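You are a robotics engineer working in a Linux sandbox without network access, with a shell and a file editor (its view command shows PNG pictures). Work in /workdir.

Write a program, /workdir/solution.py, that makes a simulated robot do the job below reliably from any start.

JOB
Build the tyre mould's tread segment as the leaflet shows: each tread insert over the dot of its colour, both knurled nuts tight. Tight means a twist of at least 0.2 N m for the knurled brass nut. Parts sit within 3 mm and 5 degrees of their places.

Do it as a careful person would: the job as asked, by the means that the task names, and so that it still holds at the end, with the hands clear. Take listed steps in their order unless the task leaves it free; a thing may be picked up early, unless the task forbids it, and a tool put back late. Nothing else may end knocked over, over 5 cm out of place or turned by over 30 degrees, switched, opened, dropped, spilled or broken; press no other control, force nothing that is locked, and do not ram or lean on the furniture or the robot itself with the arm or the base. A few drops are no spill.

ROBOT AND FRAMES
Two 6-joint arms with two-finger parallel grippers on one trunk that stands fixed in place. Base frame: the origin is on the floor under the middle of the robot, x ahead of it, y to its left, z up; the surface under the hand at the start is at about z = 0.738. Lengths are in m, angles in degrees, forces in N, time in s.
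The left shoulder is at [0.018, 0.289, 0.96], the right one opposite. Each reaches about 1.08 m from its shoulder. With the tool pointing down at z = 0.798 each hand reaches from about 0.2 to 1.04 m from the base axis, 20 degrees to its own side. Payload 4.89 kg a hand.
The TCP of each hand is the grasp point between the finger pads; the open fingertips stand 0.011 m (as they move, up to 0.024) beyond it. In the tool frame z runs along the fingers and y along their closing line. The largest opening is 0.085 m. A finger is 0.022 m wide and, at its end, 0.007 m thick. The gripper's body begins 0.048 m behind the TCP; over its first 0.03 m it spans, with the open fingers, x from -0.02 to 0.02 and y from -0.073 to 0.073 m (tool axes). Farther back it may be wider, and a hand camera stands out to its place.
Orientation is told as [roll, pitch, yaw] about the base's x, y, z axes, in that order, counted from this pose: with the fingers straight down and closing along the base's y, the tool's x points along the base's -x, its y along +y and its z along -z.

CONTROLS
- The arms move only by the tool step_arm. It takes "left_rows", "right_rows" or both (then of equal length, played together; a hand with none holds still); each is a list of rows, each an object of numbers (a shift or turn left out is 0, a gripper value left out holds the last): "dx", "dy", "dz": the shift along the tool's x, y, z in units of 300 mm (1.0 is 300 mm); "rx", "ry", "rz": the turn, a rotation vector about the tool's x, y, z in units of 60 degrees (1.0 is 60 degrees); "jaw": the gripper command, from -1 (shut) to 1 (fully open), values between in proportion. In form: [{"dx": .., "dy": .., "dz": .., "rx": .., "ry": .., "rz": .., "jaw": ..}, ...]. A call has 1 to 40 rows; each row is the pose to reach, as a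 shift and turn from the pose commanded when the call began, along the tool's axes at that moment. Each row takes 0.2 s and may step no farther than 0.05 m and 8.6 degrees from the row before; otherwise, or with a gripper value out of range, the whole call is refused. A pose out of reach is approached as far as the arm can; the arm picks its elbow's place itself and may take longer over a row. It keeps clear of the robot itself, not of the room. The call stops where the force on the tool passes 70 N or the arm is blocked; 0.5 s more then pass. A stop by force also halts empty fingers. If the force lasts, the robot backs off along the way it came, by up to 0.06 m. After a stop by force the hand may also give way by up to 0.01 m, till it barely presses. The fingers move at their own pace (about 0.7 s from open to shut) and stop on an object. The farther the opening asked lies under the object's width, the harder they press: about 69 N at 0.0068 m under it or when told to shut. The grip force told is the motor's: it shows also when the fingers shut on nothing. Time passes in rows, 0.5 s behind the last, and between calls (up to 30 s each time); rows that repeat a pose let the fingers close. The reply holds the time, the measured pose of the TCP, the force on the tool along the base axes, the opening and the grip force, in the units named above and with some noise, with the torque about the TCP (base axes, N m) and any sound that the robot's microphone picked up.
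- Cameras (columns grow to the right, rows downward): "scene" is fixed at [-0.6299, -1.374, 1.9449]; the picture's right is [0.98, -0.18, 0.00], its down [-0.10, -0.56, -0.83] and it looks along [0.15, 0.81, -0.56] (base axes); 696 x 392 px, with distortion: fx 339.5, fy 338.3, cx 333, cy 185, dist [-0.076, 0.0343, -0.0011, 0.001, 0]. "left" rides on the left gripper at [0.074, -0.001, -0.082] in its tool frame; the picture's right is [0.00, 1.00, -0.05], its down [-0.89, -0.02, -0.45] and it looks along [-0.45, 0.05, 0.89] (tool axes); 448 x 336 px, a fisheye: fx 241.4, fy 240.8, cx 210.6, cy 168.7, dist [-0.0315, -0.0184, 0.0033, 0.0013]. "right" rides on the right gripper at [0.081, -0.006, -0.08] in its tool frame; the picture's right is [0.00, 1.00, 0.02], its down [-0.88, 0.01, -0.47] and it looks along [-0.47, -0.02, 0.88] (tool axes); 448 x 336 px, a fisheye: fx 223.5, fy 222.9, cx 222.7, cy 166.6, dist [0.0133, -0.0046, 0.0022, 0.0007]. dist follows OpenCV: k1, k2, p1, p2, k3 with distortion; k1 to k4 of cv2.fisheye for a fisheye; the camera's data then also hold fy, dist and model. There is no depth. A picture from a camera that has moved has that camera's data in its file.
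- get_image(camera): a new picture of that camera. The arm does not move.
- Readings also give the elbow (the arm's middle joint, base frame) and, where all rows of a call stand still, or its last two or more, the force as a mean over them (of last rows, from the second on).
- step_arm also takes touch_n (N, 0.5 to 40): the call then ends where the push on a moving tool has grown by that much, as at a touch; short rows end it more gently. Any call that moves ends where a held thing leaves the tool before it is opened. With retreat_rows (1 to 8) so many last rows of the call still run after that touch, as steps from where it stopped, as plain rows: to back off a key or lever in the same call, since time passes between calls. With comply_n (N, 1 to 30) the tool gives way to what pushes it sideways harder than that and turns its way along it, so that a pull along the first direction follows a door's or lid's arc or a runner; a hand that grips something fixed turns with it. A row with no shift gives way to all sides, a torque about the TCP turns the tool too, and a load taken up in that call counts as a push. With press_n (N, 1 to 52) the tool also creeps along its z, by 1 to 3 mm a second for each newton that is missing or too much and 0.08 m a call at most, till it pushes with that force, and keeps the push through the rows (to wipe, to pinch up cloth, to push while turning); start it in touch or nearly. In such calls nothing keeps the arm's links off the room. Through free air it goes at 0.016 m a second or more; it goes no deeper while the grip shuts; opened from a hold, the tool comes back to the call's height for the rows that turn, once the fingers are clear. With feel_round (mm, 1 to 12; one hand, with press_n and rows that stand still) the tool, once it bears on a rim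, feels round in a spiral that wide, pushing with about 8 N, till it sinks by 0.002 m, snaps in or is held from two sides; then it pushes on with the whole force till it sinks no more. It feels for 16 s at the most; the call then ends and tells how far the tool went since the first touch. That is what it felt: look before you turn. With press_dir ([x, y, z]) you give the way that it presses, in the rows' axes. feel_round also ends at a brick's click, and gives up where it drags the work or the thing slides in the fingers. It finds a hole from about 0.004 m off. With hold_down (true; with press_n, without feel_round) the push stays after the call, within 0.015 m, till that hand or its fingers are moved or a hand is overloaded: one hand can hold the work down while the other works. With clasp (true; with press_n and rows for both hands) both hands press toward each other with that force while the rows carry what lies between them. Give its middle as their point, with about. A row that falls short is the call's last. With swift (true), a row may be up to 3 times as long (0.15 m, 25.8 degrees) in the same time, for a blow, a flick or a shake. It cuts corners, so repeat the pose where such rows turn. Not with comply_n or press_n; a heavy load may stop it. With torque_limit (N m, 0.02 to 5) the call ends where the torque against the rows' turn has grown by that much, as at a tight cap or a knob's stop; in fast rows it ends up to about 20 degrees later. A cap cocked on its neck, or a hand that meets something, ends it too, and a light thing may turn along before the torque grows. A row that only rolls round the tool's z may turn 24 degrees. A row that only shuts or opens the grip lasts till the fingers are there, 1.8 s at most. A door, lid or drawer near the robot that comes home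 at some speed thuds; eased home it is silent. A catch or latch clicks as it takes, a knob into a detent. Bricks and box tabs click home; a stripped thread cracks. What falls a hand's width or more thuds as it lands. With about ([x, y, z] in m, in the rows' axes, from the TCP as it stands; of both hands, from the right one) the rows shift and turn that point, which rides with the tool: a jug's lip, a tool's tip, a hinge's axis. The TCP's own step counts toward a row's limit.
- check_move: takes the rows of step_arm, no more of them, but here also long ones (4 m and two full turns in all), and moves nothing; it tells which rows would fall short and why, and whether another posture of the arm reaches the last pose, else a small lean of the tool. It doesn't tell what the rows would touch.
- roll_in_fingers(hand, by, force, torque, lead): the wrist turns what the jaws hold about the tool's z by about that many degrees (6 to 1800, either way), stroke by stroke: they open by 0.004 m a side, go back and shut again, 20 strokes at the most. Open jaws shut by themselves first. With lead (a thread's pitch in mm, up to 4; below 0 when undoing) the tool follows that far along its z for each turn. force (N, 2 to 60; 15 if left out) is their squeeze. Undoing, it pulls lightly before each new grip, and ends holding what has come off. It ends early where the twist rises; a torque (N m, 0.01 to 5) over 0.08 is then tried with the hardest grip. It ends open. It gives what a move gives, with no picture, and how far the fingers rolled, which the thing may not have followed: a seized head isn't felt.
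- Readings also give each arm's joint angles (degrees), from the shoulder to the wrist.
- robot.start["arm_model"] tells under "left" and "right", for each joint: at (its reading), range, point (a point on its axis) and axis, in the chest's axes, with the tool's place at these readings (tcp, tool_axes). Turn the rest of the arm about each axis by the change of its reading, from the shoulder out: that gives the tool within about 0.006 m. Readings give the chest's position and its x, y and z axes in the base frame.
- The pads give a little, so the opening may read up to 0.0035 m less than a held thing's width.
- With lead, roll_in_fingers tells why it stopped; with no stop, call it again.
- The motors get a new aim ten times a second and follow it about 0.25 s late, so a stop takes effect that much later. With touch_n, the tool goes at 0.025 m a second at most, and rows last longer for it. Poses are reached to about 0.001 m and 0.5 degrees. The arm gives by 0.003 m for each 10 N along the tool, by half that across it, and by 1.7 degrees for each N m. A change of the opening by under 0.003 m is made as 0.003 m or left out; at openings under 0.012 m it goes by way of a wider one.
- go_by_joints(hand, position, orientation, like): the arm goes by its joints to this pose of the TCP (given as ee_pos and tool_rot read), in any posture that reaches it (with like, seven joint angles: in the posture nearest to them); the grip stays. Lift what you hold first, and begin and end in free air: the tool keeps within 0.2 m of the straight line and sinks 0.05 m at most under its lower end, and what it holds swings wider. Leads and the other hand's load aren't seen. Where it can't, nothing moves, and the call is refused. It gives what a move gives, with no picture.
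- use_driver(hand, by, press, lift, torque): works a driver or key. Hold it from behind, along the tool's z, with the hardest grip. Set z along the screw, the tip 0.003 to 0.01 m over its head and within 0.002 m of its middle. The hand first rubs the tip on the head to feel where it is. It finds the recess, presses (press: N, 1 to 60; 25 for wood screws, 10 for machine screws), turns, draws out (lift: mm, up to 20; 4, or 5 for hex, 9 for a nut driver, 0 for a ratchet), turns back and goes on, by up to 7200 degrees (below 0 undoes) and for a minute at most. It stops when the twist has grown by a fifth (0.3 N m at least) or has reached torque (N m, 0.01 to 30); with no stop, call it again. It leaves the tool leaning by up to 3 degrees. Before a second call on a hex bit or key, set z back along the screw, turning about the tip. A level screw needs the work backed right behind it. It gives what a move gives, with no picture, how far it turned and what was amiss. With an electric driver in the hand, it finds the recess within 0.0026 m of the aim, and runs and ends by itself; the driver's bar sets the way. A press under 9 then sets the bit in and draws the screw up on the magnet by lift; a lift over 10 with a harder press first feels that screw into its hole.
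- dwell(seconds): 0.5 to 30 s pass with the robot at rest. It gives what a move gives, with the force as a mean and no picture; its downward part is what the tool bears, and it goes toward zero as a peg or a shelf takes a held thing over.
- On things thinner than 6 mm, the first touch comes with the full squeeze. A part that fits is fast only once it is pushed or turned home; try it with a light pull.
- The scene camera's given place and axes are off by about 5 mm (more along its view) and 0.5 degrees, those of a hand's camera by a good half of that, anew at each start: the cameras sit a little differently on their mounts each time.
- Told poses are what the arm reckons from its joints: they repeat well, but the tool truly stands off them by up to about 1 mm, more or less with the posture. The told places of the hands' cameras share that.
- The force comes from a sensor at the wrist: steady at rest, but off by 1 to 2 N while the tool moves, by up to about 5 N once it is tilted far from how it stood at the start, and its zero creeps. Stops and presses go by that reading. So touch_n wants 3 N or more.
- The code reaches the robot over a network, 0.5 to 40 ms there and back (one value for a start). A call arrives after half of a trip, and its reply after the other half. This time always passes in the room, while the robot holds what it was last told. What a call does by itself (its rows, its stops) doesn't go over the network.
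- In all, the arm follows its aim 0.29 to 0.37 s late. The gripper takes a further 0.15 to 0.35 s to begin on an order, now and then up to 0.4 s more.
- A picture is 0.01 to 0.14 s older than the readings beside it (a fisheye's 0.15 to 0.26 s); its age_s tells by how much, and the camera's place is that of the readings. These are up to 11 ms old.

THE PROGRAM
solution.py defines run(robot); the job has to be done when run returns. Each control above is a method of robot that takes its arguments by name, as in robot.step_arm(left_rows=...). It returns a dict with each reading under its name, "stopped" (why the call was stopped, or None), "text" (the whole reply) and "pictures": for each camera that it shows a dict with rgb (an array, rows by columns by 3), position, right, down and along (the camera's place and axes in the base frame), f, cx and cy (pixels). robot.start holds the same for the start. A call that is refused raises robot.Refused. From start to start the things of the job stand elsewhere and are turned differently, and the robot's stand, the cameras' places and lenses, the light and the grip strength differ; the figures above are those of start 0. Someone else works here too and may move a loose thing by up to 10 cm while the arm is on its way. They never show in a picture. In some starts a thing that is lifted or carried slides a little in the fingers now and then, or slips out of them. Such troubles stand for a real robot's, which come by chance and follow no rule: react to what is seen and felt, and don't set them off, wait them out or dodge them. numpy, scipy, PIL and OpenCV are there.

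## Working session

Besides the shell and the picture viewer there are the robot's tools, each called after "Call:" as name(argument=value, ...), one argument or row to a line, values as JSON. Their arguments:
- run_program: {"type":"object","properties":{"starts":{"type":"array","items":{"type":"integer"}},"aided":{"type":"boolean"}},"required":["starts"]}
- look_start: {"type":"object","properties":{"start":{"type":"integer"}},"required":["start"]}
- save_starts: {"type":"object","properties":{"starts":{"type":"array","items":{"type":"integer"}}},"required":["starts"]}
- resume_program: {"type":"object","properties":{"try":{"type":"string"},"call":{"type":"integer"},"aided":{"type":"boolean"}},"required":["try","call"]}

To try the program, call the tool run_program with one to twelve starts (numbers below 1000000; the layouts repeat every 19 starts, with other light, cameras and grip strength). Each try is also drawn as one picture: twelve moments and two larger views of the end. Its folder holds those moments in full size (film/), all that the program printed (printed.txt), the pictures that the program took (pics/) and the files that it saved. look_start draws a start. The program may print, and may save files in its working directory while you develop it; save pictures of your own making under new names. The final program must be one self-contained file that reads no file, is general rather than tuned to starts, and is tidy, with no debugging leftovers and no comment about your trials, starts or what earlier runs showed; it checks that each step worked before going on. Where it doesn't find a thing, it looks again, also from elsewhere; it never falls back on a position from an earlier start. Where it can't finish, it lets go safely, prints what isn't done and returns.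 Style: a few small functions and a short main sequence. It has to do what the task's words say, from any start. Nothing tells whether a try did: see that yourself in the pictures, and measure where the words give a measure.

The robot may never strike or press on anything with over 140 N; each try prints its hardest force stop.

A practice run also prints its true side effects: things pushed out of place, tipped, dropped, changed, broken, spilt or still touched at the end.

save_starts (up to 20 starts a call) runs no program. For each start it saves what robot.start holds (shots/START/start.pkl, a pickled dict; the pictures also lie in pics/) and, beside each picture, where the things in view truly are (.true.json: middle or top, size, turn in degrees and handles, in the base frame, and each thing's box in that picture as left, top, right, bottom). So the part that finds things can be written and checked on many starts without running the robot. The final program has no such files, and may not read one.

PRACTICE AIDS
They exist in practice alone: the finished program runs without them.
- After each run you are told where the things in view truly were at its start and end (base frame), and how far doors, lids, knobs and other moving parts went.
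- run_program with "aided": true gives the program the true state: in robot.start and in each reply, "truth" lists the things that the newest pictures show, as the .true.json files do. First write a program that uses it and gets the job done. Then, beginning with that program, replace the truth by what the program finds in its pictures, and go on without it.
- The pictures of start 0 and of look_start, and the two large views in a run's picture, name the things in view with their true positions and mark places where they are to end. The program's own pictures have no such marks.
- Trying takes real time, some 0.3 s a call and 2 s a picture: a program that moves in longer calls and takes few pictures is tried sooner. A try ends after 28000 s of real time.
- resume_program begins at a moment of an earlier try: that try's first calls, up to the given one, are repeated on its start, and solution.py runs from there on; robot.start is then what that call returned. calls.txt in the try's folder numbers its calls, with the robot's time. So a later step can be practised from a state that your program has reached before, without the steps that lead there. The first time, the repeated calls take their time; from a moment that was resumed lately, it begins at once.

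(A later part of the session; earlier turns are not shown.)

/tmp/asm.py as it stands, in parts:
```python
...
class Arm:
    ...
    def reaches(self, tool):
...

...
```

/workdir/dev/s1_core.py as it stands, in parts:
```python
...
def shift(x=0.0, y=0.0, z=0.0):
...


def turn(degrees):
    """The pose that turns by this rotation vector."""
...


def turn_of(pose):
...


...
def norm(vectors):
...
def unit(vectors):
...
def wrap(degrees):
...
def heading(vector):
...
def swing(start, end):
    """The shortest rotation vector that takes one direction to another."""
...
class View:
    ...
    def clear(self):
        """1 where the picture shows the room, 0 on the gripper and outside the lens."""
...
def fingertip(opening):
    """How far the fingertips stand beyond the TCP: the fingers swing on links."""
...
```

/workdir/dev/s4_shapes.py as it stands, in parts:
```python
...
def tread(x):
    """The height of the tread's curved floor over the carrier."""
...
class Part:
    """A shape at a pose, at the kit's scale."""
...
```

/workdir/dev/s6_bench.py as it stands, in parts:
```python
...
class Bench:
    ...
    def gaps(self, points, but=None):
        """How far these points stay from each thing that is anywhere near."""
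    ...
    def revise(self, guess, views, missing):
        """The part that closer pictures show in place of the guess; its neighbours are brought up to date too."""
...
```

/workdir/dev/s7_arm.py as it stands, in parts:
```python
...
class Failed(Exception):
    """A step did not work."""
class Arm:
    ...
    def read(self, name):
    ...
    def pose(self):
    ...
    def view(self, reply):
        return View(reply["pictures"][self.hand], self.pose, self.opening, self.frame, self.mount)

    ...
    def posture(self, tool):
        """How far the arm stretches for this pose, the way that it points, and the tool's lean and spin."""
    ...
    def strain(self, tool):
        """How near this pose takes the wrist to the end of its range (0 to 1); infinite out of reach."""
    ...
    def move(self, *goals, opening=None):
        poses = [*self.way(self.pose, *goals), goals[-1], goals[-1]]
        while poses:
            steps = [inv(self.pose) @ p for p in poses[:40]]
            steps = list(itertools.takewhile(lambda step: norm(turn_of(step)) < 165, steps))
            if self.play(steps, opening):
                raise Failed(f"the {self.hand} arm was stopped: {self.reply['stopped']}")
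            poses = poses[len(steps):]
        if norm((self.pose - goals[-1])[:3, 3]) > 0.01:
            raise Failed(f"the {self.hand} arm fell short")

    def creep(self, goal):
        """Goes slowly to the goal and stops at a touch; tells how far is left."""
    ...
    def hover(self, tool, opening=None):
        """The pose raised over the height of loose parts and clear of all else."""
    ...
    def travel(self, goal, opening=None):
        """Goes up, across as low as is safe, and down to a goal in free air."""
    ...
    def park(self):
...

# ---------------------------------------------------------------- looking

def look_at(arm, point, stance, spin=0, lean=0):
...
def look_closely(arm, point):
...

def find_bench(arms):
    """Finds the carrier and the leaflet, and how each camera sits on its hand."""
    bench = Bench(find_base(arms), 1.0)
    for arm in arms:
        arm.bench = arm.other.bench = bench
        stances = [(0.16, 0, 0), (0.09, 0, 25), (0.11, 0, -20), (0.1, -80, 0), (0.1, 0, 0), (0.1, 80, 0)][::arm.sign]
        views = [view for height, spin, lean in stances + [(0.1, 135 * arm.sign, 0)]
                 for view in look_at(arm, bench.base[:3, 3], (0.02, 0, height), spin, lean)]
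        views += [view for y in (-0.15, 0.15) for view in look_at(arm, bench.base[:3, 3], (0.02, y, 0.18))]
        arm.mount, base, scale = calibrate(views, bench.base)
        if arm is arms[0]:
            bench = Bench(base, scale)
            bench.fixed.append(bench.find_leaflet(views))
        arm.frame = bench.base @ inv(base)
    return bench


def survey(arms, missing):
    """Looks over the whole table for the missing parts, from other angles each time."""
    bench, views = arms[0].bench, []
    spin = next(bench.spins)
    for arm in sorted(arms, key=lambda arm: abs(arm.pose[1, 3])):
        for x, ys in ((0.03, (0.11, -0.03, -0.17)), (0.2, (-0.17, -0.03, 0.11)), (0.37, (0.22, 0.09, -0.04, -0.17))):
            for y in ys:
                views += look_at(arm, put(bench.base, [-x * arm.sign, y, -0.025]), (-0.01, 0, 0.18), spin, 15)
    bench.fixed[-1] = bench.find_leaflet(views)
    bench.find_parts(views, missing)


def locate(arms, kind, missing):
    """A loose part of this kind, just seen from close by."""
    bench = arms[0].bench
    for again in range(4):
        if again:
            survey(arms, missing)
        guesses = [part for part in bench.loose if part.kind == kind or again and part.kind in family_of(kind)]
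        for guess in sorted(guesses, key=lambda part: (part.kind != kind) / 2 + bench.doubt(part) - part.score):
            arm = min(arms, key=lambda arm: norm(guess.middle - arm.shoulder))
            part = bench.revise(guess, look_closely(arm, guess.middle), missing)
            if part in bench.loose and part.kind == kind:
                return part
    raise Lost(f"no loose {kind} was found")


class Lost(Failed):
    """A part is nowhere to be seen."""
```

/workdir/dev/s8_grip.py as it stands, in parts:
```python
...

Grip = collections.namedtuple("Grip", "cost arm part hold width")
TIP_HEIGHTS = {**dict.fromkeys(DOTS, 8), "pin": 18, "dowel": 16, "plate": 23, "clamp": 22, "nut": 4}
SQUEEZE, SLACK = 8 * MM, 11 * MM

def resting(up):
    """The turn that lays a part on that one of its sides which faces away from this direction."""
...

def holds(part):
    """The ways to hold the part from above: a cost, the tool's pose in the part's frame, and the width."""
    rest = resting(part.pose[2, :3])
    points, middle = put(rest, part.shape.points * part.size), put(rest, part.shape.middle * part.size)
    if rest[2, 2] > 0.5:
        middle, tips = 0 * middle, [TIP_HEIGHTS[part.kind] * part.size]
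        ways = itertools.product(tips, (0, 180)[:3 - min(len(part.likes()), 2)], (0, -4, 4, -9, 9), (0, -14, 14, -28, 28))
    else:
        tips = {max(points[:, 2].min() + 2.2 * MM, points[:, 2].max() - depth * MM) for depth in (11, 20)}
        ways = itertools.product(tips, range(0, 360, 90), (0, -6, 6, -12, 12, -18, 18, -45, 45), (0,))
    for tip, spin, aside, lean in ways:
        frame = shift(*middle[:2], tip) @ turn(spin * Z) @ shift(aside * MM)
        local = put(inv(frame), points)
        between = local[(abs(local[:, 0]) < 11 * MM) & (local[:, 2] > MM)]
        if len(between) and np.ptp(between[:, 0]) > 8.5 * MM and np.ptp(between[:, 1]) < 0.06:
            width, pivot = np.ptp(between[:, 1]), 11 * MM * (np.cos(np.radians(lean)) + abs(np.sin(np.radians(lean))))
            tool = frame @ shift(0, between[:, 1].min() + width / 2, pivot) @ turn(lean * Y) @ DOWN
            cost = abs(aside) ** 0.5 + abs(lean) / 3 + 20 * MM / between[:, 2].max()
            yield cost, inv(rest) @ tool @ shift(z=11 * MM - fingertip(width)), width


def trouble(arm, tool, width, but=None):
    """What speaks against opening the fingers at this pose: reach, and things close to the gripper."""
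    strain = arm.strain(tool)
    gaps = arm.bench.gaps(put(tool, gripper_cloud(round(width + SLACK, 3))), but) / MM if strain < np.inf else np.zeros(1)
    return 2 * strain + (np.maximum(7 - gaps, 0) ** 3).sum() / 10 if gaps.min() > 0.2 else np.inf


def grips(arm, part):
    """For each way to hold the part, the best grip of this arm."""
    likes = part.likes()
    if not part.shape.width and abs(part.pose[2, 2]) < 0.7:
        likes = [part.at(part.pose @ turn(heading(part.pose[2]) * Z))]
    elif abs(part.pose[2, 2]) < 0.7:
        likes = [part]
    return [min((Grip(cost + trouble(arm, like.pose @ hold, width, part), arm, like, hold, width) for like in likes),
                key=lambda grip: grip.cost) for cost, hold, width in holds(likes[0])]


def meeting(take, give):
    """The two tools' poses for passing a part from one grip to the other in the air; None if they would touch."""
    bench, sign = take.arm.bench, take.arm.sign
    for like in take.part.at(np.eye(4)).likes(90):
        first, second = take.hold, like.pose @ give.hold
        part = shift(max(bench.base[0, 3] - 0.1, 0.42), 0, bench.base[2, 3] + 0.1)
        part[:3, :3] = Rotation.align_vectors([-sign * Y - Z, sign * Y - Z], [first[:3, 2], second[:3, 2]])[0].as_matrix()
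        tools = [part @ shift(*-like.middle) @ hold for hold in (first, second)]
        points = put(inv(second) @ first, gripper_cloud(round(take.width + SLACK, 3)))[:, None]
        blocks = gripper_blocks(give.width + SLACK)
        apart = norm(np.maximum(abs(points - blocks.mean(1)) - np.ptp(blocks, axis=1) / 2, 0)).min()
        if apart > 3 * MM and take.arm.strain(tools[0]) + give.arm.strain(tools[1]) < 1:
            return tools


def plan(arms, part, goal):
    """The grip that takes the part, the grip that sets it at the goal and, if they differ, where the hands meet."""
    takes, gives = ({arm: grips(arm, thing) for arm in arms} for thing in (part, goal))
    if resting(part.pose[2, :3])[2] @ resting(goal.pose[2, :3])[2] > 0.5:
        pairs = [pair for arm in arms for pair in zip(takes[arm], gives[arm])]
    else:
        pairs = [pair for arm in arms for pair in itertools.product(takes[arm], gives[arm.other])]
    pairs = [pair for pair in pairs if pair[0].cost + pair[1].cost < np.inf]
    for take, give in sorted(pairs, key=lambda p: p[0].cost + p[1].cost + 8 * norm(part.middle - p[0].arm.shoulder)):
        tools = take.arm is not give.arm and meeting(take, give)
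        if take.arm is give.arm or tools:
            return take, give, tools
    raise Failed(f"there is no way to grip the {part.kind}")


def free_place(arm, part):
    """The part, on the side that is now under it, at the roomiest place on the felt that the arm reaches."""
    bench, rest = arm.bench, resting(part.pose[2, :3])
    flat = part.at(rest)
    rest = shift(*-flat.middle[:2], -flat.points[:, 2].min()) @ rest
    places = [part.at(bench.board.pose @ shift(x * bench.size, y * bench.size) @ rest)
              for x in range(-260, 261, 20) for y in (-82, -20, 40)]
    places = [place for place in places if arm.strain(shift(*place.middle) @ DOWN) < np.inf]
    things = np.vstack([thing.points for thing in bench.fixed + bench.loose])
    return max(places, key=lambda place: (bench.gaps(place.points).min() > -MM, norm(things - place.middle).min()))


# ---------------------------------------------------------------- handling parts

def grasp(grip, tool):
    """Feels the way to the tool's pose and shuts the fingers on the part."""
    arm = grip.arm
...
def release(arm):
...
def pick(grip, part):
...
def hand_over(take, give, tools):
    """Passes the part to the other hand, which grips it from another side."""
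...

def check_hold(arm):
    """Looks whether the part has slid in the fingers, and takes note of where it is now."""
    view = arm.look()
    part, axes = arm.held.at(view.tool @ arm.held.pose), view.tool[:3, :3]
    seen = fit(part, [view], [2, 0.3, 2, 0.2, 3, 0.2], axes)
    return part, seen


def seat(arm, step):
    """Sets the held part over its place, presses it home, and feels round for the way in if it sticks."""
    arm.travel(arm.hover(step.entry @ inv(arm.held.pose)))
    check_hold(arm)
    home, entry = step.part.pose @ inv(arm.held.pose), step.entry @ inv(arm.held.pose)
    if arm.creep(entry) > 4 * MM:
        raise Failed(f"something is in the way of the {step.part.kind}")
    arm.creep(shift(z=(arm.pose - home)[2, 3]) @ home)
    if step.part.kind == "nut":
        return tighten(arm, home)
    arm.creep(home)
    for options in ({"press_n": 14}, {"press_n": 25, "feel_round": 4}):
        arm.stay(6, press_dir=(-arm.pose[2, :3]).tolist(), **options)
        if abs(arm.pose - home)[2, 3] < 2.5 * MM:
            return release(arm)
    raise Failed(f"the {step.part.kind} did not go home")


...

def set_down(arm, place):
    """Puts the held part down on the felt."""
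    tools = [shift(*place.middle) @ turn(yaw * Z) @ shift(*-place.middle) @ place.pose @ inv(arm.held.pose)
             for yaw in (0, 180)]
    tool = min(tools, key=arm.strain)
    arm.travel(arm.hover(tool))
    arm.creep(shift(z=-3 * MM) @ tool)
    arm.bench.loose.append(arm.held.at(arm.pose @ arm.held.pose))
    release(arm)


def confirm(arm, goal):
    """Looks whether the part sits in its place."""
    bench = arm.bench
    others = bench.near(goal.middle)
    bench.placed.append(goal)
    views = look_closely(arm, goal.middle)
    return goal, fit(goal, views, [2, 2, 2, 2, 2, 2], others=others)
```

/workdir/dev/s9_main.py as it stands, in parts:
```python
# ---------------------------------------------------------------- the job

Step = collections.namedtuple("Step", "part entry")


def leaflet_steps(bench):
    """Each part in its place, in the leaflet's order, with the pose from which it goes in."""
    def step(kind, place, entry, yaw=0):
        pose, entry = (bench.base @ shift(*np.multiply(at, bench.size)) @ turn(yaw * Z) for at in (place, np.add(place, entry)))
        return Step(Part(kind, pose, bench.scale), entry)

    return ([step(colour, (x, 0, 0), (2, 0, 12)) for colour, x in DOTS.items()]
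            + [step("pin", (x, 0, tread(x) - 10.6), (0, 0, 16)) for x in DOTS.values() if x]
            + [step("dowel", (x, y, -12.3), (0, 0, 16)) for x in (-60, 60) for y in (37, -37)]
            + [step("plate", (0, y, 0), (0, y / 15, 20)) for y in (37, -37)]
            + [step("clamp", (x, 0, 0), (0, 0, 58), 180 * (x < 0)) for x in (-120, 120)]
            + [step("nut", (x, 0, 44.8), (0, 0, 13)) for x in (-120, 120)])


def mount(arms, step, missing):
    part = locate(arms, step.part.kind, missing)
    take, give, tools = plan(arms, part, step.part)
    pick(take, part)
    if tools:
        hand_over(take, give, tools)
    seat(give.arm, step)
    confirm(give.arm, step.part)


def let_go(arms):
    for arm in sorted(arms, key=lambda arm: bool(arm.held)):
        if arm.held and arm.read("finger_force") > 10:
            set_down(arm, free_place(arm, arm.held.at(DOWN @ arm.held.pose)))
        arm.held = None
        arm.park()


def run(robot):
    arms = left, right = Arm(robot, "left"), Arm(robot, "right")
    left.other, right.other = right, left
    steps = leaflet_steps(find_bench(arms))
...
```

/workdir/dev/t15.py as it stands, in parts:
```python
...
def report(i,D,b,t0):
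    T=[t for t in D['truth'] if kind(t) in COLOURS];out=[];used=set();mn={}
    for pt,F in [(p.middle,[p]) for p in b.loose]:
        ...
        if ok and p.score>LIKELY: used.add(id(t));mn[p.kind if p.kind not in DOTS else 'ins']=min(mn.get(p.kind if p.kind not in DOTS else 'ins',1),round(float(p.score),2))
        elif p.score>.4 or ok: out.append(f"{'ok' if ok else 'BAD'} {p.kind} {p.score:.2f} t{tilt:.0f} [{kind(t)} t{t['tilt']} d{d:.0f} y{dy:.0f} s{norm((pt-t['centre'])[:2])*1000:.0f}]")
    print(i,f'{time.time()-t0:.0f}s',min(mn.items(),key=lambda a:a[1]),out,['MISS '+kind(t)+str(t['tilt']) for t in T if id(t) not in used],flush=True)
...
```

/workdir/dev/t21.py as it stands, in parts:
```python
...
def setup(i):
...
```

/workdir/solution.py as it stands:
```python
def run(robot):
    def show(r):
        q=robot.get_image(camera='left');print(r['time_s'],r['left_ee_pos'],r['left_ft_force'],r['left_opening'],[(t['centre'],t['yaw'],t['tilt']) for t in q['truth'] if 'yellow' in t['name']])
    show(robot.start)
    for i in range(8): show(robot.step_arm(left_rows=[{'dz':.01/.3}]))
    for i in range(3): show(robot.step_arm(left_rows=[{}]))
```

```bash
cd /workdir/dev && python - <<'E'
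s=open('s8_grip.py').read()
a=s.index('def holds(part)');b=s.index('def trouble(')
s=s[:a]+'''def holds(part):
    """The ways to hold the part from above: a cost, the tool's pose in the part's frame, and the width."""
    rest = resting(part.pose[2, :3])
    points, middle = put(rest, part.shape.points * part.size), put(rest, part.shape.middle * part.size)
    if rest[2, 2] > 0.5:
        middle, tips = 0 * middle, np.multiply(TIP_HEIGHTS[part.kind], part.size)
        ways = tips, range(0, 360, 90 if part.shape.width else 360), (0, -4, 4, -9, 9), (0, -14, 14, -28, 28)
    else:
        tips = sorted({max(points[:, 2].min() + 2.2 * MM, points[:, 2].max() - depth * MM) for depth in (11, 20)})
        ways = tips, range(0, 360, 90), (0, -7, 7, -14, 14, -45, 45), (0, -20, 20)
    for tip, spin, aside, lean in itertools.product(*ways):
        frame = shift(*middle[:2], tip) @ turn(spin * Z) @ shift(aside * MM)
        local = put(inv(frame), points)
        between = local[(abs(local[:, 0]) < 11 * MM) & (local[:, 2] > MM)]
        if len(between) and np.ptp(between[:, 0]) > 8.5 * MM and np.ptp(between[:, 1]) < 0.06:
            width, pivot = np.ptp(between[:, 1]), 11 * MM * (np.cos(np.radians(lean)) + abs(np.sin(np.radians(lean))))
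            tool = frame @ shift(0, between[:, 1].min() + width / 2, pivot) @ turn(lean * Y) @ DOWN
            x, y, z = put(inv(tool), points).T
            pressed = (abs(x) < 11 * MM) & (z < 11 * MM) & (abs(y) > width / 2 - 0.6 * MM)
            if pressed.any() and np.hypot(np.ptp(x[pressed]), np.ptp(z[pressed])) > 6 * MM:
                cost = abs(aside) ** 0.5 + abs(lean) / 3 + (tip - tips[0]) / MM + 4 * (spin % 180 > 0)
                yield cost, inv(rest) @ tool @ shift(z=11 * MM - fingertip(width)), width


'''+s[b:]
s=s.replace('''TIP_HEIGHTS = {**dict.fromkeys(DOTS, 8), "pin": 18, "dowel": 16, "plate": 23, "clamp": 22, "nut": 4}''','''TIP_HEIGHTS = {**dict.fromkeys(DOTS, [8, 14]), "pin": [18], "dowel": [16], "plate": [23], "clamp": [22], "nut": [4]}''')
a=s.index('def plan(');b=s.index('# ---------------------------------------------------------------- handling')
s=s[:a]+'''def plan(arms, part, goal):
    """The best way to bring the part to the goal; one that has to be tipped over passes from hand to hand."""
    takes, gives = ({arm: grips(arm, thing) for arm in arms} for thing in (part, goal))
    if resting(part.pose[2, :3])[2] @ resting(goal.pose[2, :3])[2] > 0.5:
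        pairs = [pair for arm in arms for pair in zip(takes[arm], gives[arm])]
    else:
        pairs = [pair for arm in arms for pair in itertools.product(cheapest(takes[arm])[:40], cheapest(gives[arm.other])[:5])]
    for way in cheapest(Way(take.cost + give.cost + 8 * norm(part.middle - take.arm.shoulder), goal, take, give, None)
                        for take, give in pairs):
        tools = way.take.arm is not way.give.arm and meeting(way.take, way.give)
        if way.take.arm is way.give.arm or tools:
            return [way._replace(meeting=tools)]
    return []


def cheapest(choices):
    return sorted((choice for choice in choices if choice.cost < np.inf), key=lambda choice: choice.cost)


def laid_out(arm, part):
    """The part, on the side that is now under it, at the roomiest place on the felt that the arm reaches."""
    bench = arm.bench
    level = part.at(turn(swing(part.pose[:3, :3] @ resting(part.pose[2, :3])[2, :3], Z)) @ part.pose)
    foot = np.append(level.middle[:2], level.points[:, 2].min())
    spots = put(bench.board.pose, [np.multiply((x, y, 0), bench.size) for x in range(-260, 261, 20) for y in (-82, -20, 40)])
    places = [part.at(shift(*spot - foot) @ level.pose) for spot in spots if arm.strain(shift(*spot) @ DOWN) < np.inf]
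    things = np.vstack([thing.points for thing in bench.fixed + bench.loose])
    return max(places, key=lambda place: (bench.gaps(place.points).min() > -MM, norm(things - place.middle).min()))


'''+s[b:]
s=s.replace('apart > 3 * MM','apart > 4 * MM')
s=s.replace('''Grip = collections.namedtuple("Grip", "cost arm part hold width")
''','''Grip = collections.namedtuple("Grip", "cost arm part hold width")
Way = collections.namedtuple("Way", "cost goal take give meeting")
''')
open('s8_grip.py','w').write(s)
E
cat > t23.py <<'E'
from t21 import *
def desc(g):
    t=g.part.pose@g.hold
    return f'{g.arm.hand[0]}{g.cost:.0f}w{g.width*1000:.0f}l{np.degrees(np.arccos(-t[2,2]*.99999)):.0f}'
for i in map(int,sys.argv[1:]):
    D,b,arms=setup(i);out=[];t0=time.time()
    for st in leaflet_steps(b):
        P=[p for p in b.loose if p.kind==st.part.kind]
        if P:
            p=min(P,key=b.doubt)
            w=plan(arms,p,st.part)
            if not w or w[0].take.cost>10 or w[0].give.cost>30 or w[0].meeting:
                s=p.kind+' '+(desc(w[0].take)+'/'+desc(w[0].give) if w else 'NO')
                if not w or w[0].take.cost>18:
                    a=min(arms,key=lambda a:norm(p.middle-a.shoulder));g=laid_out(a,p);w=plan(arms,p,g)
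                    s+=' >'+(desc(w[0].take)+'/'+desc(w[0].give) if w else 'NO')
                    b.loose.remove(p);p=g;b.loose.append(p);w=plan(arms,p,st.part);s+=' >'+(desc(w[0].take)+'/'+desc(w[0].give) if w else 'NO')
                out.append(s)
            b.loose.remove(p)
        b.placed.append(st.part)
    print(i,f'{time.time()-t0:.0f}s',out,flush=True)
E
export OMP_NUM_THREADS=1 OPENBLAS_NUM_THREADS=1; python t23.py 0 7 13 18 > /tmp/o1 2>&1 & python t23.py 17 1 14 16; wait; cat /tmp/o1
```

```text
17 18s ['pin NO >r13w11l0/r12w11l0 >NO', 'pin NO >l21w11l20/l21w11l20 >NO', 'dowel NO >NO >l14w9l0/r26w9l0']
1 19s ['yellow l12w54l14/l9w54l14', 'dowel r14w10l0/l18w10l0', 'nut r3w29l0/l0w29l0']
14 20s ['clamp r48w50l28/r12w50l28 >r4w46l0/r4w46l0 >l1w50l0/l0w50l0', 'nut r13w28l15/r8w28l14']
16 20s []
0 21s ['red l12w51l0/l8w51l0', 'yellow l12w51l14/l12w51l14', 'pin NO >r11w11l0/r10w11l0 >NO']
7 18s ['yellow l28w51l0/l4w51l0 >l4w30l0/l5w30l0 >l0w51l0/l1w51l0', 'nut r13w27l42/r5w27l14']
13 19s ['dowel r11w10l0/r21w10l0', 'dowel NO >r11w10l0/r10w10l0 >l14w10l0/r21w10l0']
18 16s ['yellow l10w51l0/l1w51l0']
```

```bash
cd /workdir/dev && cat > t24.py <<'E'
from t21 import *
D,b,arms=setup(0);L,R=arms
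p=[p for p in b.loose if p.kind=='pin' and p.pose[2,2]<.5][0]
g=laid_out(R,p);b.loose.remove(p);b.loose.append(g);print(put(inv(b.base),g.middle))
st=leaflet_steps(b);b.placed=[s.part for s in st[:8]]
for t in cheapest(grips(R,g))[:12]: print(round(t.cost,1),t.hold[:3,3]*1000,t.hold[:3,2],round(t.width*1000,1),[meeting(t,q) is not None for q in cheapest(grips(L,st[8].part))[:5]])
for t in cheapest(grips(L,st[8].part))[:5]: print(round(t.cost,1),t.hold[:3,3]*1000,t.hold[:3,2],round(t.width*1000,1))
D,b,arms=setup(17);L,R=arms
for p in b.loose:
    if p.pose[2,2]<.5: print(p.kind,p.middle,[[round(a.posture(shift(*p.middle)@turn(l*unit(np.cross(p.middle-a.shoulder,Z)))@DOWN@shift(z=-.02))[0],3) for l in (0,10,20,30)] for a in arms])
for s in leaflet_steps(b)[-10:]: print(s.part.kind,s.part.middle,[round(a.posture(shift(*s.part.middle)@DOWN@shift(z=-.02))[0],3) for a in arms])
E
python t24.py
```

```text
[-0.15 -0.1  -0.02]
9.6 [20.24  0.   12.85] [-1. -0. -0.] 25.7 [False, False, False, False, False]
9.7 [20.69 -0.   12.85] [-1.  0. -0.] 11.4 [False, False, False, False, False]
10.5 [20.69  0.   12.85] [-1.  0. -0.] 11.4 [False, False, False, False, False]
11.1 [20.24 -0.   12.85] [-1.  0. -0.] 25.7 [False, False, False, False, False]
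12.3 [20.24 -7.   12.85] [-1. -0. -0.] 25.7 [False, False, False, False, False]
12.3 [20.24  7.   12.85] [-1. -0. -0.] 25.7 [False, False, False, False, False]
12.4 [20.69 -0.   19.85] [-1.  0. -0.] 11.4 [False, False, False, False, False]
13.1 [20.69  0.   19.85] [-1.  0. -0.] 11.4 [False, False, False, False, False]
13.5 [20.69  0.   26.85] [-1.  0. -0.] 11.4 [False, False, False, False, False]
13.8 [20.24  7.   12.85] [-1.  0. -0.] 25.7 [False, False, False, False, False]
13.8 [20.24 -7.   12.85] [-1.  0. -0.] 25.7 [False, False, False, False, False]
14.2 [20.69  0.   26.85] [-1.  0. -0.] 11.4 [False, False, False, False, False]
2.8 [-4.    0.   41.33] [ 0.  0. -1.] 11.4
2.8 [-0.    0.   41.33] [ 0.  0. -1.] 11.4
3.4 [ 4.    0.   41.33] [ 0.  0. -1.] 11.4
4.8 [-3.19  0.   43.27] [ 0.24  0.   -0.97] 11.4
5.1 [ 3.19  0.   43.27] [-0.24  0.   -0.97] 11.4
pin [ 0.66 -0.22  0.75] [[np.float64(0.768), np.float64(0.723), np.float64(0.682), np.float64(0.648)], [np.float64(0.515), np.float64(0.469), np.float64(0.427), np.float64(0.392)]]
dowel [ 0.91 -0.08  0.75] [[np.float64(0.874), np.float64(0.828), np.float64(0.788), np.float64(0.754)], [np.float64(0.806), np.float64(0.761), np.float64(0.72), np.float64(0.686)]]
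pin [ 0.9  -0.02  0.75] [[np.float64(0.839), np.float64(0.793), np.float64(0.752), np.float64(0.718)], [np.float64(0.82), np.float64(0.774), np.float64(0.734), np.float64(0.7)]]
dowel [0.79 0.07 0.78] [np.float64(0.702), np.float64(0.772)]
dowel [0.72 0.05 0.78] [np.float64(0.649), np.float64(0.707)]
dowel [ 0.81 -0.04  0.78] [np.float64(0.778), np.float64(0.739)]
dowel [ 0.75 -0.06  0.78] [np.float64(0.73), np.float64(0.671)]
plate [0.8  0.01 0.8 ] [np.float64(0.742), np.float64(0.756)]
plate [ 0.73 -0.    0.8 ] [np.float64(0.691), np.float64(0.69)]
clamp [0.74 0.11 0.8 ] [np.float64(0.645), np.float64(0.762)]
clamp [ 0.79 -0.1   0.8 ] [np.float64(0.794), np.float64(0.696)]
nut [0.74 0.12 0.82] [np.float64(0.647), np.float64(0.768)]
nut [ 0.79 -0.1   0.82] [np.float64(0.801), np.float64(0.7)]
```

```bash
cd /workdir/dev && sed -i 's/(0, -7, 7, -14, 14, -45, 45), (0, -20, 20)/(0, -6, 6, -12, 12, -14, 14, -45, 45), (0, -15, 15)/; s/> 8.5 \* MM and/> 7.5 * MM and/' s8_grip.py && export OMP_NUM_THREADS=1 OPENBLAS_NUM_THREADS=1; python t23.py 0 6 9 > /tmp/o1 2>&1 & python t23.py 17 1 13; wait; cat /tmp/o1
```

```text
17 17s ['pin NO >r13w11l0/r12w11l0 >l14w9l0/r1w11l0', 'pin NO >l17w11l15/l16w11l15 >l14w9l0/r3w11l0', 'dowel NO >r27w9l15/r18w9l15 >l14w9l0/r26w9l0']
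1 21s ['yellow l12w54l14/l9w54l14', 'dowel r14w10l0/l18w10l0', 'nut r2w29l0/l0w29l0']
13 19s ['dowel r11w10l0/r21w10l0', 'dowel NO >r11w10l0/r10w10l0 >l14w10l0/r21w10l0']
0 19s ['red l12w51l0/l8w51l0', 'yellow l12w51l14/l12w51l14', 'pin r16w9l0/l3w11l0']
6 19s ['dowel r14w10l0/l21w10l0', 'clamp r16w51l14/r5w51l14']
9 18s ['yellow l11w53l0/l4w53l0', 'dowel r14w10l0/l21w10l0']
```

```bash
cd /workdir/dev && python - <<'E'
s=open('s8_grip.py').read()
s=s.replace('''        likes = [part.at(part.pose @ turn(heading(part.pose[2]) * Z))]
''','''        rolled = part.pose @ turn(heading(part.pose[2]) * Z)
        ends = [np.eye(4)] + [shift(*2 * part.shape.middle * part.size) @ turn(180 * X)] * (part.kind == "dowel")
        likes = [part.at(rolled @ end) for end in ends]
''')
s=s.replace('''# ---------------------------------------------------------------- handling''','''def choose_way(arms, part, goal):
    """The way to the goal or, for a part that is hemmed in or upside down, to a free place on the felt."""
    ways = plan(arms, part, goal)
    if not ways or ways[0].take.cost > 22:
        tipped = part.at(part.pose @ turn(90 * Y * (part.pose[2, 2] < -0.7)))
        ways += plan(arms, part, laid_out(nearest(arms, part), tipped))
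    if not ways:
        raise Failed(f"there is no way to grip the {part.kind}")
    return min(ways, key=lambda way: way.take.cost + 8 * (way.goal is not goal))


# ---------------------------------------------------------------- handling''')
a=s.index('def set_down');b=s.index('def confirm')
s=s[:a]+'''def set_down(arm, place):
    """Puts the held part down on the felt."""
    tool = place.pose @ inv(arm.held.pose)
    arm.travel(arm.hover(tool))
    arm.creep(shift(z=-3 * MM) @ tool)
    arm.bench.loose.append(arm.held.at(arm.pose @ arm.held.pose))
    release(arm)


'''+s[b:]
s=s.replace('''def seat(arm, step):''','''def seat(arm, place, step):''')
s=s.replace('''    arm.travel(arm.hover(step.entry @ inv(arm.held.pose)))
    check_hold(arm)
    home, entry = step.part.pose @ inv(arm.held.pose), step.entry @ inv(arm.held.pose)
    if arm.creep(entry) > 4 * MM:''','''    arm.travel(arm.hover(shift(*step.entry) @ place.pose @ inv(arm.held.pose)))
    check_hold(arm)
    home = place.pose @ inv(arm.held.pose)
    if arm.creep(shift(*step.entry) @ home) > 4 * MM:''')
open('s8_grip.py','w').write(s)
s=open('s7_arm.py').read()
s=s.replace('''            arm = min(arms, key=lambda arm: norm(guess.middle - arm.shoulder))
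            part = bench.revise(guess, look_closely(arm, guess.middle), missing)''','''            part = bench.revise(guess, look_closely(nearest(arms, guess), guess.middle), missing)''')
s=s.replace('''# ---------------------------------------------------------------- looking
''','''def nearest(arms, part):
    return min(arms, key=lambda arm: norm(part.middle - arm.shoulder))


# ---------------------------------------------------------------- looking
''')
s=s.replace('''class Lost(Failed):
    """A part is nowhere to be seen."""


''','').replace('raise Lost(','raise Failed(')
open('s7_arm.py','w').write(s)
open('s9_main.py','w').write('''# ---------------------------------------------------------------- the job

Step = collections.namedtuple("Step", "part entry")


def leaflet_steps(bench):
    """Each part in its place, in the leaflet's order, with the offset from which it goes in."""
    def step(kind, place, entry, yaw=0):
        pose = bench.base @ shift(*np.multiply(place, bench.size)) @ turn(yaw * Z)
        return Step(Part(kind, pose, bench.scale), bench.base[:3, :3] @ entry * bench.size)

    return ([step(colour, (x, 0, 0), (2, 0, 12)) for colour, x in DOTS.items()]
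            + [step("pin", (x, 0, tread(x) - 10.6), (0, 0, 16)) for x in DOTS.values() if x]
            + [step("dowel", (x, y, -12.3), (0, 0, 16)) for x in (-60, 60) for y in (37, -37)]
            + [step("plate", (0, y, 0), (0, y / 15, 20)) for y in (37, -37)]
            + [step("clamp", (x, 0, 0), (0, 0, 58), 180 * (x < 0)) for x in (-120, 120)]
            + [step("nut", (x, 0, 44.8), (0, 0, 13)) for x in (-120, 120)])


def advance(arms, steps):
    """Fetches a part for the first of the steps; tells whether that step is done now."""
    goal = steps[0].part
    part = locate(arms, goal.kind, [step.part.kind for step in steps])
    way = choose_way(arms, part, goal)
    pick(way.take, part)
    if way.meeting:
        hand_over(way.take, way.give, way.meeting)
    if way.goal is goal:
        seat(way.give.arm, way.give.part, steps[0])
        confirm(way.give.arm, goal)
    else:
        set_down(way.give.arm, way.give.part)
    return way.goal is goal


def let_go(arms):
    """Puts down whatever is held and takes both hands clear."""
    for arm in sorted(arms, key=lambda arm: bool(arm.held)):
        if arm.held and arm.read("finger_force") > 10:
            set_down(arm, laid_out(arm, arm.held.at(DOWN @ arm.held.pose)))
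        arm.held = None
        arm.park()


def run(robot):
    arms = left, right = Arm(robot, "left"), Arm(robot, "right")
    left.other, right.other = right, left
    steps = leaflet_steps(find_bench(arms))
    while steps:
        for _ in range(4):
            try:
                if advance(arms, steps):
                    break
            except (Failed, robot.Refused) as trouble:
                print(trouble)
                let_go(arms)
        steps.pop(0)
    let_go(arms)
''')
E
cat > x_log.py <<'E'


# ---- dev logging
import pickle,time,traceback,builtins
np.set_printoptions(precision=1,suppress=True,linewidth=200)
LOG=open('log.txt','w');STREAM=open('S.pkl','wb');ST=dict(n=0,t=0,truth=[],views=0,arms=None)
def log(*a): builtins.print(f"[{ST['n']} {ST['t']:.0f}s]",*a,file=LOG,flush=True)
def print(*a): log('PRINT',*a);builtins.print(*a)
def six(T): return np.append(T[:3,3]*1000,turn_of(T)).round(1)
def kind_(t):
    n=t['name'].split()[-1]
    return t['name'].split('-')[0] if n=='insert' else n
def dump(**k): pickle.dump(k,STREAM);STREAM.flush()
def pp(p): return (p.kind,p.pose,p.scale,p.score)
def state(b): return dict(base=b.base,scale=b.scale,fixed=[pp(p) for p in b.fixed],placed=[pp(p) for p in b.placed],loose=[pp(p) for p in b.loose])
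def vs_truth(p,axes=np.eye(3)):
    T=[t for t in ST['truth'] if kind_(t)==p.kind]
    if not T: return 'T:none'
    t=min(T,key=lambda t:norm(t['centre']-p.middle));pts=p.points;c=p.middle
    return f"T:{(t['centre']-c)@axes*1000} y{wrap(t['yaw']-heading(p.pose[:,0])) if p.shape.width else 0:.0f} t{t.get('tilt')}/{np.degrees(np.arccos(p.pose[2,2]*.999999)):.0f}"
class Proxy:
    def __init__(s,r): s.r=r;s.start=r.start;s.Refused=r.Refused
    def __getattr__(s,name):
        def call(**k):
            rep=getattr(s.r,name)(**k);ST['n']+=1;ST['t']=rep.get('time_s',ST['t'])
            if rep.get('truth'): ST['truth']=rep['truth']
            st=rep.get('stopped')
            if st and 'as much as was asked' not in st: log('  STOP',name,st[:250])
            snd=[l for l in rep.get('text','').split('\n') if 'sound' in l.lower() or 'heard' in l.lower()]
            if snd: log('  SOUND',snd)
            dump(ev='call',name=name,n=ST['n'],args=k,rep={a:b for a,b in rep.items() if a not in('pictures',)})
            return rep
        return call
def wrap_(owner,name,after=None,before=None):
    f=owner[name] if isinstance(owner,dict) else getattr(owner,name)
    def g(*a,**k):
        c=before(*a,**k) if before else None
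        r=f(*a,**k)
        if after: after(r,c,*a,**k)
        return r
    owner.__setitem__(name,g) if isinstance(owner,dict) else setattr(owner,name,g)
G_=globals()
def on_view(v,c,arm,*a):
    v.id=ST['views'];ST['views']+=1
    d={k:v.__dict__[k] for k in ('focal','centre','lens','told','tool','opening','pose','id')};d['rgb']=v.rgb.astype(np.uint8)
    dump(ev='view',v=dict(d,hand=arm.hand,truth=ST['truth'],n=ST['n']))
wrap_(Arm,'view',on_view)
def on_bench(b,c,arms):
    ST['arms']=arms;log('bench',six(b.base),round(b.scale,4),[six(a.mount) for a in arms],six(inv(b.base)@arms[1].frame@b.base),'leaflet',six(inv(b.base)@b.fixed[-1].pose))
wrap_(G_,'find_bench',on_bench)
def on_parts(r,c,b,views,missing):
    log('survey',f'{time.process_time()-c:.0f}s','leaflet',six(inv(b.base)@b.fixed[-1].pose),' '.join(f'{p.kind}{p.score*100:.0f}'+'L'*bool(p.pose[2,2]<.7) for p in b.loose))
def pre_parts(b,views,missing):
    dump(ev='survey',views=[v.id for v in views],missing=missing,state=state(b),n=ST['n']);return time.process_time()
wrap_(Bench,'find_parts',on_parts,pre_parts)
wrap_(Bench,'revise',lambda p,c,b,g,views,m:log('revise',g.kind,f'{g.score:.2f}','->',p.kind,f'{p.score:.2f}',len(views),'at',put(inv(b.base),p.middle)*1000,vs_truth(p)),
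      lambda b,g,views,m:dump(ev='revise',guess=pp(g),views=[v.id for v in views],missing=m,state=state(b),n=ST['n']))
def desc(g):
    t=g.part.pose@g.hold
    return f'{g.arm.hand[0]}{g.cost:.0f}w{g.width*1000:.1f}l{np.degrees(np.arccos(-t[2,2]*.99999)):.0f}'
wrap_(G_,'choose_way',lambda w,c,arms,p,goal:log('== way',p.kind,desc(w.take),desc(w.give),'direct' if w.goal is goal else 'RELOCATE'))
def on_stay(r,c,arm,rows=1,**o):
    if 'opening' in o:
        if arm.read('finger_force')>10 or o['opening']<c[1]: log(f"  shut {o['opening']*1000:.1f} -> {arm.opening*1000:.1f} F{arm.read('finger_force')}",arm.read('ft_force'),six(inv(c[0])@arm.pose))
    else: log('  press',o.get('press_n'),o.get('feel_round',''),six(inv(ST['goal'])@arm.pose),arm.read('ft_force'),(r or '')[:200])
wrap_(Arm,'stay',on_stay,lambda arm,*a,**k:(arm.pose,arm.opening))
def on_creep(r,c,arm,goal,*a,**k):
    ST['goal']=goal
    if r>1.5*MM: log('  creep',six(inv(goal)@arm.pose),arm.read('ft_force'))
wrap_(Arm,'creep',on_creep)
def on_hold(r,c,arm):
    was=c.at(arm.pose@c.pose);seen=r[1] if r else arm.held.at(arm.pose@arm.held.pose)
    dump(ev='hold',view=ST['views']-1,part=pp(was),n=ST['n'],state=state(arm.bench))
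    log('  hold',(seen.middle-was.middle)@arm.pose[:3,:3]*1000,turn_of(inv(arm.pose)@seen.pose@inv(c.pose)),f'{seen.score:.2f} w{arm.opening*1000:.1f}',vs_truth(was,arm.pose[:3,:3]))
wrap_(G_,'check_hold',on_hold,lambda arm:arm.held)
def pre_confirm(arm,goal): ST['v0']=ST['views'];dump(ev='confirm',first=ST['views'],part=pp(goal),n=ST['n'],state=state(arm.bench))
wrap_(G_,'confirm',lambda r,c,arm,goal:log('  confirm',six(inv(goal.pose)@r[1].pose) if r else '',f'{r[1].score:.2f}' if r else '',vs_truth(goal,goal.pose[:3,:3])),pre_confirm)
run_=run
def run(robot):
    try: run_(Proxy(robot))
    except Exception: log(traceback.format_exc());builtins.print('CRASH')
    log('end',f'cpu {time.process_time():.0f}')
E
cat > mk.sh <<'E'
cd /workdir/dev; cat s[0-9]*.py $1 > ../solution.py; python -c "import ast;ast.parse(open('../solution.py').read())"; wc -l ../solution.py
E
bash mk.sh x_log.py; python -m pyflakes ../solution.py 2>&1 | head
```

```text
1196 ../solution.py
python3.13: No module named pyflakes
```

Call:
run_program(
  starts=[1,16,13,0],
  aided=true,
)

```text
start 1: the program ran to its end; ended at 675 s after 377 calls; force stops 0; side effects: none; picture: runs/012_start1/film.png
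truly, at the start (base frame, m): red-dot tread insert middle [0.596, -0.33, 0.765], turned 87.0 degrees; brass stud pin middle [0.372, -0.145, 0.748], turned 161.0 degrees; yellow-dot tread insert middle [0.677, 0.217, 0.761], turned -163.0 degrees; brass stud pin middle [0.48, -0.252, 0.76], turned 148.0 degrees; green-dot tread insert middle [0.785, 0.247, 0.759], turned -95.0 degrees; blue-dot tread insert middle [0.654, 0.284, 0.762], turned -154.0 degrees; brass stud pin middle [0.668, -0.19, 0.76], turned -82.0 degrees; white-dot tread insert middle [0.596, 0.238, 0.765], turned -14.0 degrees; brass stud pin middle [0.345, -0.253, 0.748], turned -98.0 degrees; steel dowel middle [0.53, -0.02, 0.76], turned 98.0 degrees; steel dowel middle [0.729, -0.09, 0.739], turned 79.0 degrees; steel dowel middle [0.675, -0.25, 0.749], turned -85.0 degrees; steel dowel middle [0.686, -0.353, 0.749], turned -110.0 degrees; blue shoulder plate middle [0.513, 0.154, 0.771], turned 77.0 degrees; black end clamp middle [0.399, -0.034, 0.757], turned 162.0 degrees; blue shoulder plate middle [0.462, -0.119, 0.771], turned 68.0 degrees
truly, at the end (base frame, m): red-dot tread insert middle [0.628, 0.064, 0.787], turned -103.0 degrees; brass stud pin middle [0.592, -0.087, 0.801], turned -93.0 degrees; yellow-dot tread insert middle [0.619, 0.028, 0.783], turned -104.0 degrees; brass stud pin middle [0.62, 0.028, 0.793], turned -135.0 degrees; green-dot tread insert middle [0.61, -0.01, 0.781], turned -104.0 degrees; blue-dot tread insert middle [0.6, -0.05, 0.784], turned -104.0 degrees; brass stud pin middle [0.628, 0.064, 0.801], turned -22.0 degrees; white-dot tread insert middle [0.591, -0.087, 0.787], turned -104.0 degrees; brass stud pin middle [0.6, -0.05, 0.794], turned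 -23.0 degrees; steel dowel middle [0.659, 0.039, 0.779], turned -115.0 degrees; steel dowel middle [0.729, -0.09, 0.739], turned 79.0 degrees; steel dowel middle [0.675, -0.25, 0.749], turned -85.0 degrees; steel dowel middle [0.686, 0.237, 0.76], turned -101.0 degrees; blue shoulder plate middle [0.513, 0.154, 0.771], turned 77.0 degrees; black end clamp middle [0.399, -0.034, 0.757], turned 162.0 degrees; blue shoulder plate middle [0.463, -0.119, 0.771], turned 68.0 degrees
the yellow did not go home
the dowel did not go home
the dowel did not go home
CRASH

start 16: the program ran to its end; ended at 1381 s after 590 calls; force stops 0; side effects: none; picture: runs/012_start16/film.png
truly, at the start (base frame, m): red-dot tread insert middle [0.383, 0.297, 0.763], turned 139.0 degrees; brass stud pin middle [0.402, -0.172, 0.747], turned 67.0 degrees; yellow-dot tread insert middle [0.408, 0.425, 0.76], turned 106.0 degrees; brass stud pin middle [0.391, 0.082, 0.747], turned -4.0 degrees; green-dot tread insert middle [0.564, 0.329, 0.758], turned 150.0 degrees; blue-dot tread insert middle [0.468, 0.328, 0.76], turned 132.0 degrees; brass stud pin middle [0.377, -0.128, 0.747], turned 153.0 degrees; white-dot tread insert middle [0.57, 0.42, 0.763], turned -75.0 degrees; brass stud pin middle [0.615, -0.056, 0.758], turned -8.0 degrees; steel dowel middle [0.643, 0.053, 0.759], turned 118.0 degrees; steel dowel middle [0.672, -0.156, 0.759], turned 174.0 degrees; steel dowel middle [0.634, 0.118, 0.759], turned 71.0 degrees; blue shoulder plate middle [0.384, 0.235, 0.769], turned -159.0 degrees; black end clamp middle [0.668, -0.047, 0.767], turned -18.0 degrees; blue shoulder plate middle [0.397, -0.032, 0.758], turned 101.0 degrees; black end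 clamp middle [0.745, -0.169, 0.755], turned 16.0 degrees
truly, at the end (base frame, m): red-dot tread insert middle [0.539, 0.206, 0.785], turned -83.0 degrees; brass stud pin middle [0.544, 0.169, 0.791], turned 150.0 degrees; yellow-dot tread insert middle [0.544, 0.17, 0.781], turned -83.0 degrees; brass stud pin middle [0.559, 0.056, 0.798], turned 3.0 degrees; green-dot tread insert middle [0.55, 0.132, 0.779], turned -82.0 degrees; blue-dot tread insert middle [0.555, 0.092, 0.781], turned -82.0 degrees; brass stud pin middle [0.555, 0.092, 0.791], turned -139.0 degrees; white-dot tread insert middle [0.559, 0.056, 0.785], turned -82.0 degrees; brass stud pin middle [0.539, 0.205, 0.798], turned 75.0 degrees; steel dowel middle [0.634, 0.118, 0.759], turned 71.0 degrees; blue shoulder plate middle [0.514, 0.128, 0.791], turned 97.0 degrees; black end clamp middle [0.564, 0.022, 0.788], turned -83.0 degrees; blue shoulder plate middle [0.584, 0.136, 0.791], turned 98.0 degrees; black end clamp middle [0.535, 0.243, 0.788], turned 98.0 degrees; knurled brass nut middle [0.565, 0.017, 0.817], turned -121.0 degrees; knurled brass nut middle [0.534, 0.248, 0.817], turned -128.0 degrees
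the fingers did not find the dowel
there is no way to grip the dowel
there is no way to grip the dowel
there is no way to grip the dowel

start 13: the program ran to its end; ended at 1281 s after 578 calls; force stops 0; side effects: none; picture: runs/012_start13/film.png
truly, at the start (base frame, m): red-dot tread insert middle [0.617, 0.315, 0.763], turned 154.0 degrees; brass stud pin middle [0.406, -0.106, 0.746], turned -140.0 degrees; yellow-dot tread insert middle [0.393, 0.326, 0.759], turned 136.0 degrees; brass stud pin middle [0.654, 0.1, 0.758], turned 129.0 degrees; green-dot tread insert middle [0.469, 0.488, 0.746], turned 104.0 degrees; blue-dot tread insert middle [0.473, 0.393, 0.76], turned 174.0 degrees; brass stud pin middle [0.574, -0.216, 0.758], turned 124.0 degrees; white-dot tread insert middle [0.495, 0.29, 0.763], turned 117.0 degrees; brass stud pin middle [0.457, -0.12, 0.746], turned -166.0 degrees; steel dowel middle [0.649, -0.144, 0.759], turned -65.0 degrees; steel dowel middle [0.45, -0.187, 0.747], turned 80.0 degrees; steel dowel middle [0.432, -0.062, 0.738], turned -76.0 degrees; steel dowel middle [0.522, -0.153, 0.759], turned 92.0 degrees; blue shoulder plate middle [0.382, 0.156, 0.768], turned -17.0 degrees; black end clamp middle [0.711, -0.09, 0.767], turned 157.0 degrees; blue shoulder plate middle [0.47, 0.005, 0.769], turned 92.0 degrees
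truly, at the end (base frame, m): red-dot tread insert middle [0.543, 0.195, 0.785], turned -75.0 degrees; brass stud pin middle [0.581, 0.048, 0.798], turned -65.0 degrees; yellow-dot tread insert middle [0.552, 0.159, 0.781], turned -76.0 degrees; brass stud pin middle [0.543, 0.195, 0.798], turned 70.0 degrees; green-dot tread insert middle [0.562, 0.123, 0.779], turned -76.0 degrees; blue-dot tread insert middle [0.572, 0.083, 0.781], turned -75.0 degrees; brass stud pin middle [0.552, 0.159, 0.791], turned -146.0 degrees; white-dot tread insert middle [0.581, 0.048, 0.785], turned -76.0 degrees; brass stud pin middle [0.572, 0.083, 0.791], turned -121.0 degrees; blue shoulder plate middle [0.596, 0.131, 0.791], turned -76.0 degrees; black end clamp middle [0.589, 0.014, 0.788], turned -76.0 degrees; blue shoulder plate middle [0.527, 0.113, 0.791], turned 105.0 degrees; black end clamp middle [0.534, 0.231, 0.788], turned 105.0 degrees; knurled brass nut middle [0.591, 0.009, 0.817], turned 3.0 degrees; teal work t-shirt middle [0.539, 0.847, 0.748], its own corners (two of the hem, then the upper outer ends) [[0.456, 0.988, 0.746], [0.545, 1.012, 0.747], [0.623, 0.926, 0.747], [0.428, 0.876, 0.747]], the middle of its top edge [0.493, 1.025, 0.739], 29% lying open; grey tote middle [0.534, 0.869, 0.763], turned -76.0 degrees

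start 0: the program ran to its end; ended at 3242 s after 1649 calls; force stops 0; side effects: none; picture: runs/012_start0/film.png
truly, at the start (base frame, m): red-dot tread insert middle [0.672, 0.267, 0.761], turned 155.0 degrees; brass stud pin middle [0.69, -0.245, 0.744], turned -114.0 degrees; yellow-dot tread insert middle [0.546, 0.23, 0.764], turned 171.0 degrees; brass stud pin middle [0.351, -0.342, 0.751], turned 167.0 degrees; green-dot tread insert middle [0.698, 0.067, 0.762], turned 85.0 degrees; blue-dot tread insert middle [0.604, 0.114, 0.764], turned 58.0 degrees; brass stud pin middle [0.346, -0.26, 0.751], turned -104.0 degrees; white-dot tread insert middle [0.624, 0.213, 0.768], turned 111.0 degrees; brass stud pin middle [0.349, -0.218, 0.751], turned 91.0 degrees; steel dowel middle [0.686, -0.177, 0.752], turned 43.0 degrees; steel dowel middle [0.561, -0.409, 0.763], turned -8.0 degrees; steel dowel middle [0.646, -0.202, 0.763], turned -145.0 degrees; steel dowel middle [0.578, -0.264, 0.763], turned 138.0 degrees; blue shoulder plate middle [0.464, 0.126, 0.771], turned 28.0 degrees; black end clamp middle [0.667, -0.44, 0.759], turned -101.0 degrees; blue shoulder plate middle [0.416, -0.083, 0.771], turned -68.0 degrees
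truly, at the end (base frame, m): red-dot tread insert middle [0.6, -0.025, 0.788], turned -103.0 degrees; brass stud pin middle [0.568, -0.17, 0.802], turned -2.0 degrees; yellow-dot tread insert middle [0.592, -0.059, 0.785], turned -103.0 degrees; brass stud pin middle [0.575, -0.135, 0.795], turned -100.0 degrees; green-dot tread insert middle [0.583, -0.096, 0.783], turned -104.0 degrees; blue-dot tread insert middle [0.575, -0.135, 0.785], turned -103.0 degrees; brass stud pin middle [0.592, -0.059, 0.794], turned -27.0 degrees; white-dot tread insert middle [0.567, -0.17, 0.788], turned -104.0 degrees; brass stud pin middle [0.6, -0.025, 0.801], turned 153.0 degrees; steel dowel middle [0.645, 0.083, 0.763], turned 165.0 degrees; steel dowel middle [0.66, 0.139, 0.763], turned 67.0 degrees; steel dowel middle [0.595, 0.116, 0.763], turned -130.0 degrees; steel dowel middle [0.488, -0.073, 0.763], turned 123.0 degrees; blue shoulder plate middle [0.547, 0.167, 0.773], turned 0.0 degrees; black end clamp middle [0.469, -0.148, 0.771], turned 0.0 degrees; blue shoulder plate middle [0.62, -0.106, 0.794], turned -104.0 degrees
the white did not go home
the dowel did not go home
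the dowel did not go home
the dowel did not go home
the dowel did not go home
the dowel did not go home
the dowel did not go home
the dowel did not go home
the dowel did not go home
the dowel did not go home
the dowel did not go home
the dowel did not go home
the dowel did not go home
the dowel did not go home
the dowel did not go home
the dowel did not go home
the dowel did not go home
something is in the way of the plate
something is in the way of the plate
something is in the way of the plate
something is in the way of the plate
the clamp did not go home
the clamp did not go home
the clamp did not go home
the clamp did not go home
the clamp did not go home
the clamp did not go home
the nut did not come tight
the nut did not come tight
no loose nut was found
no loose nut was found
no loose nut was found
no loose nut was found
```

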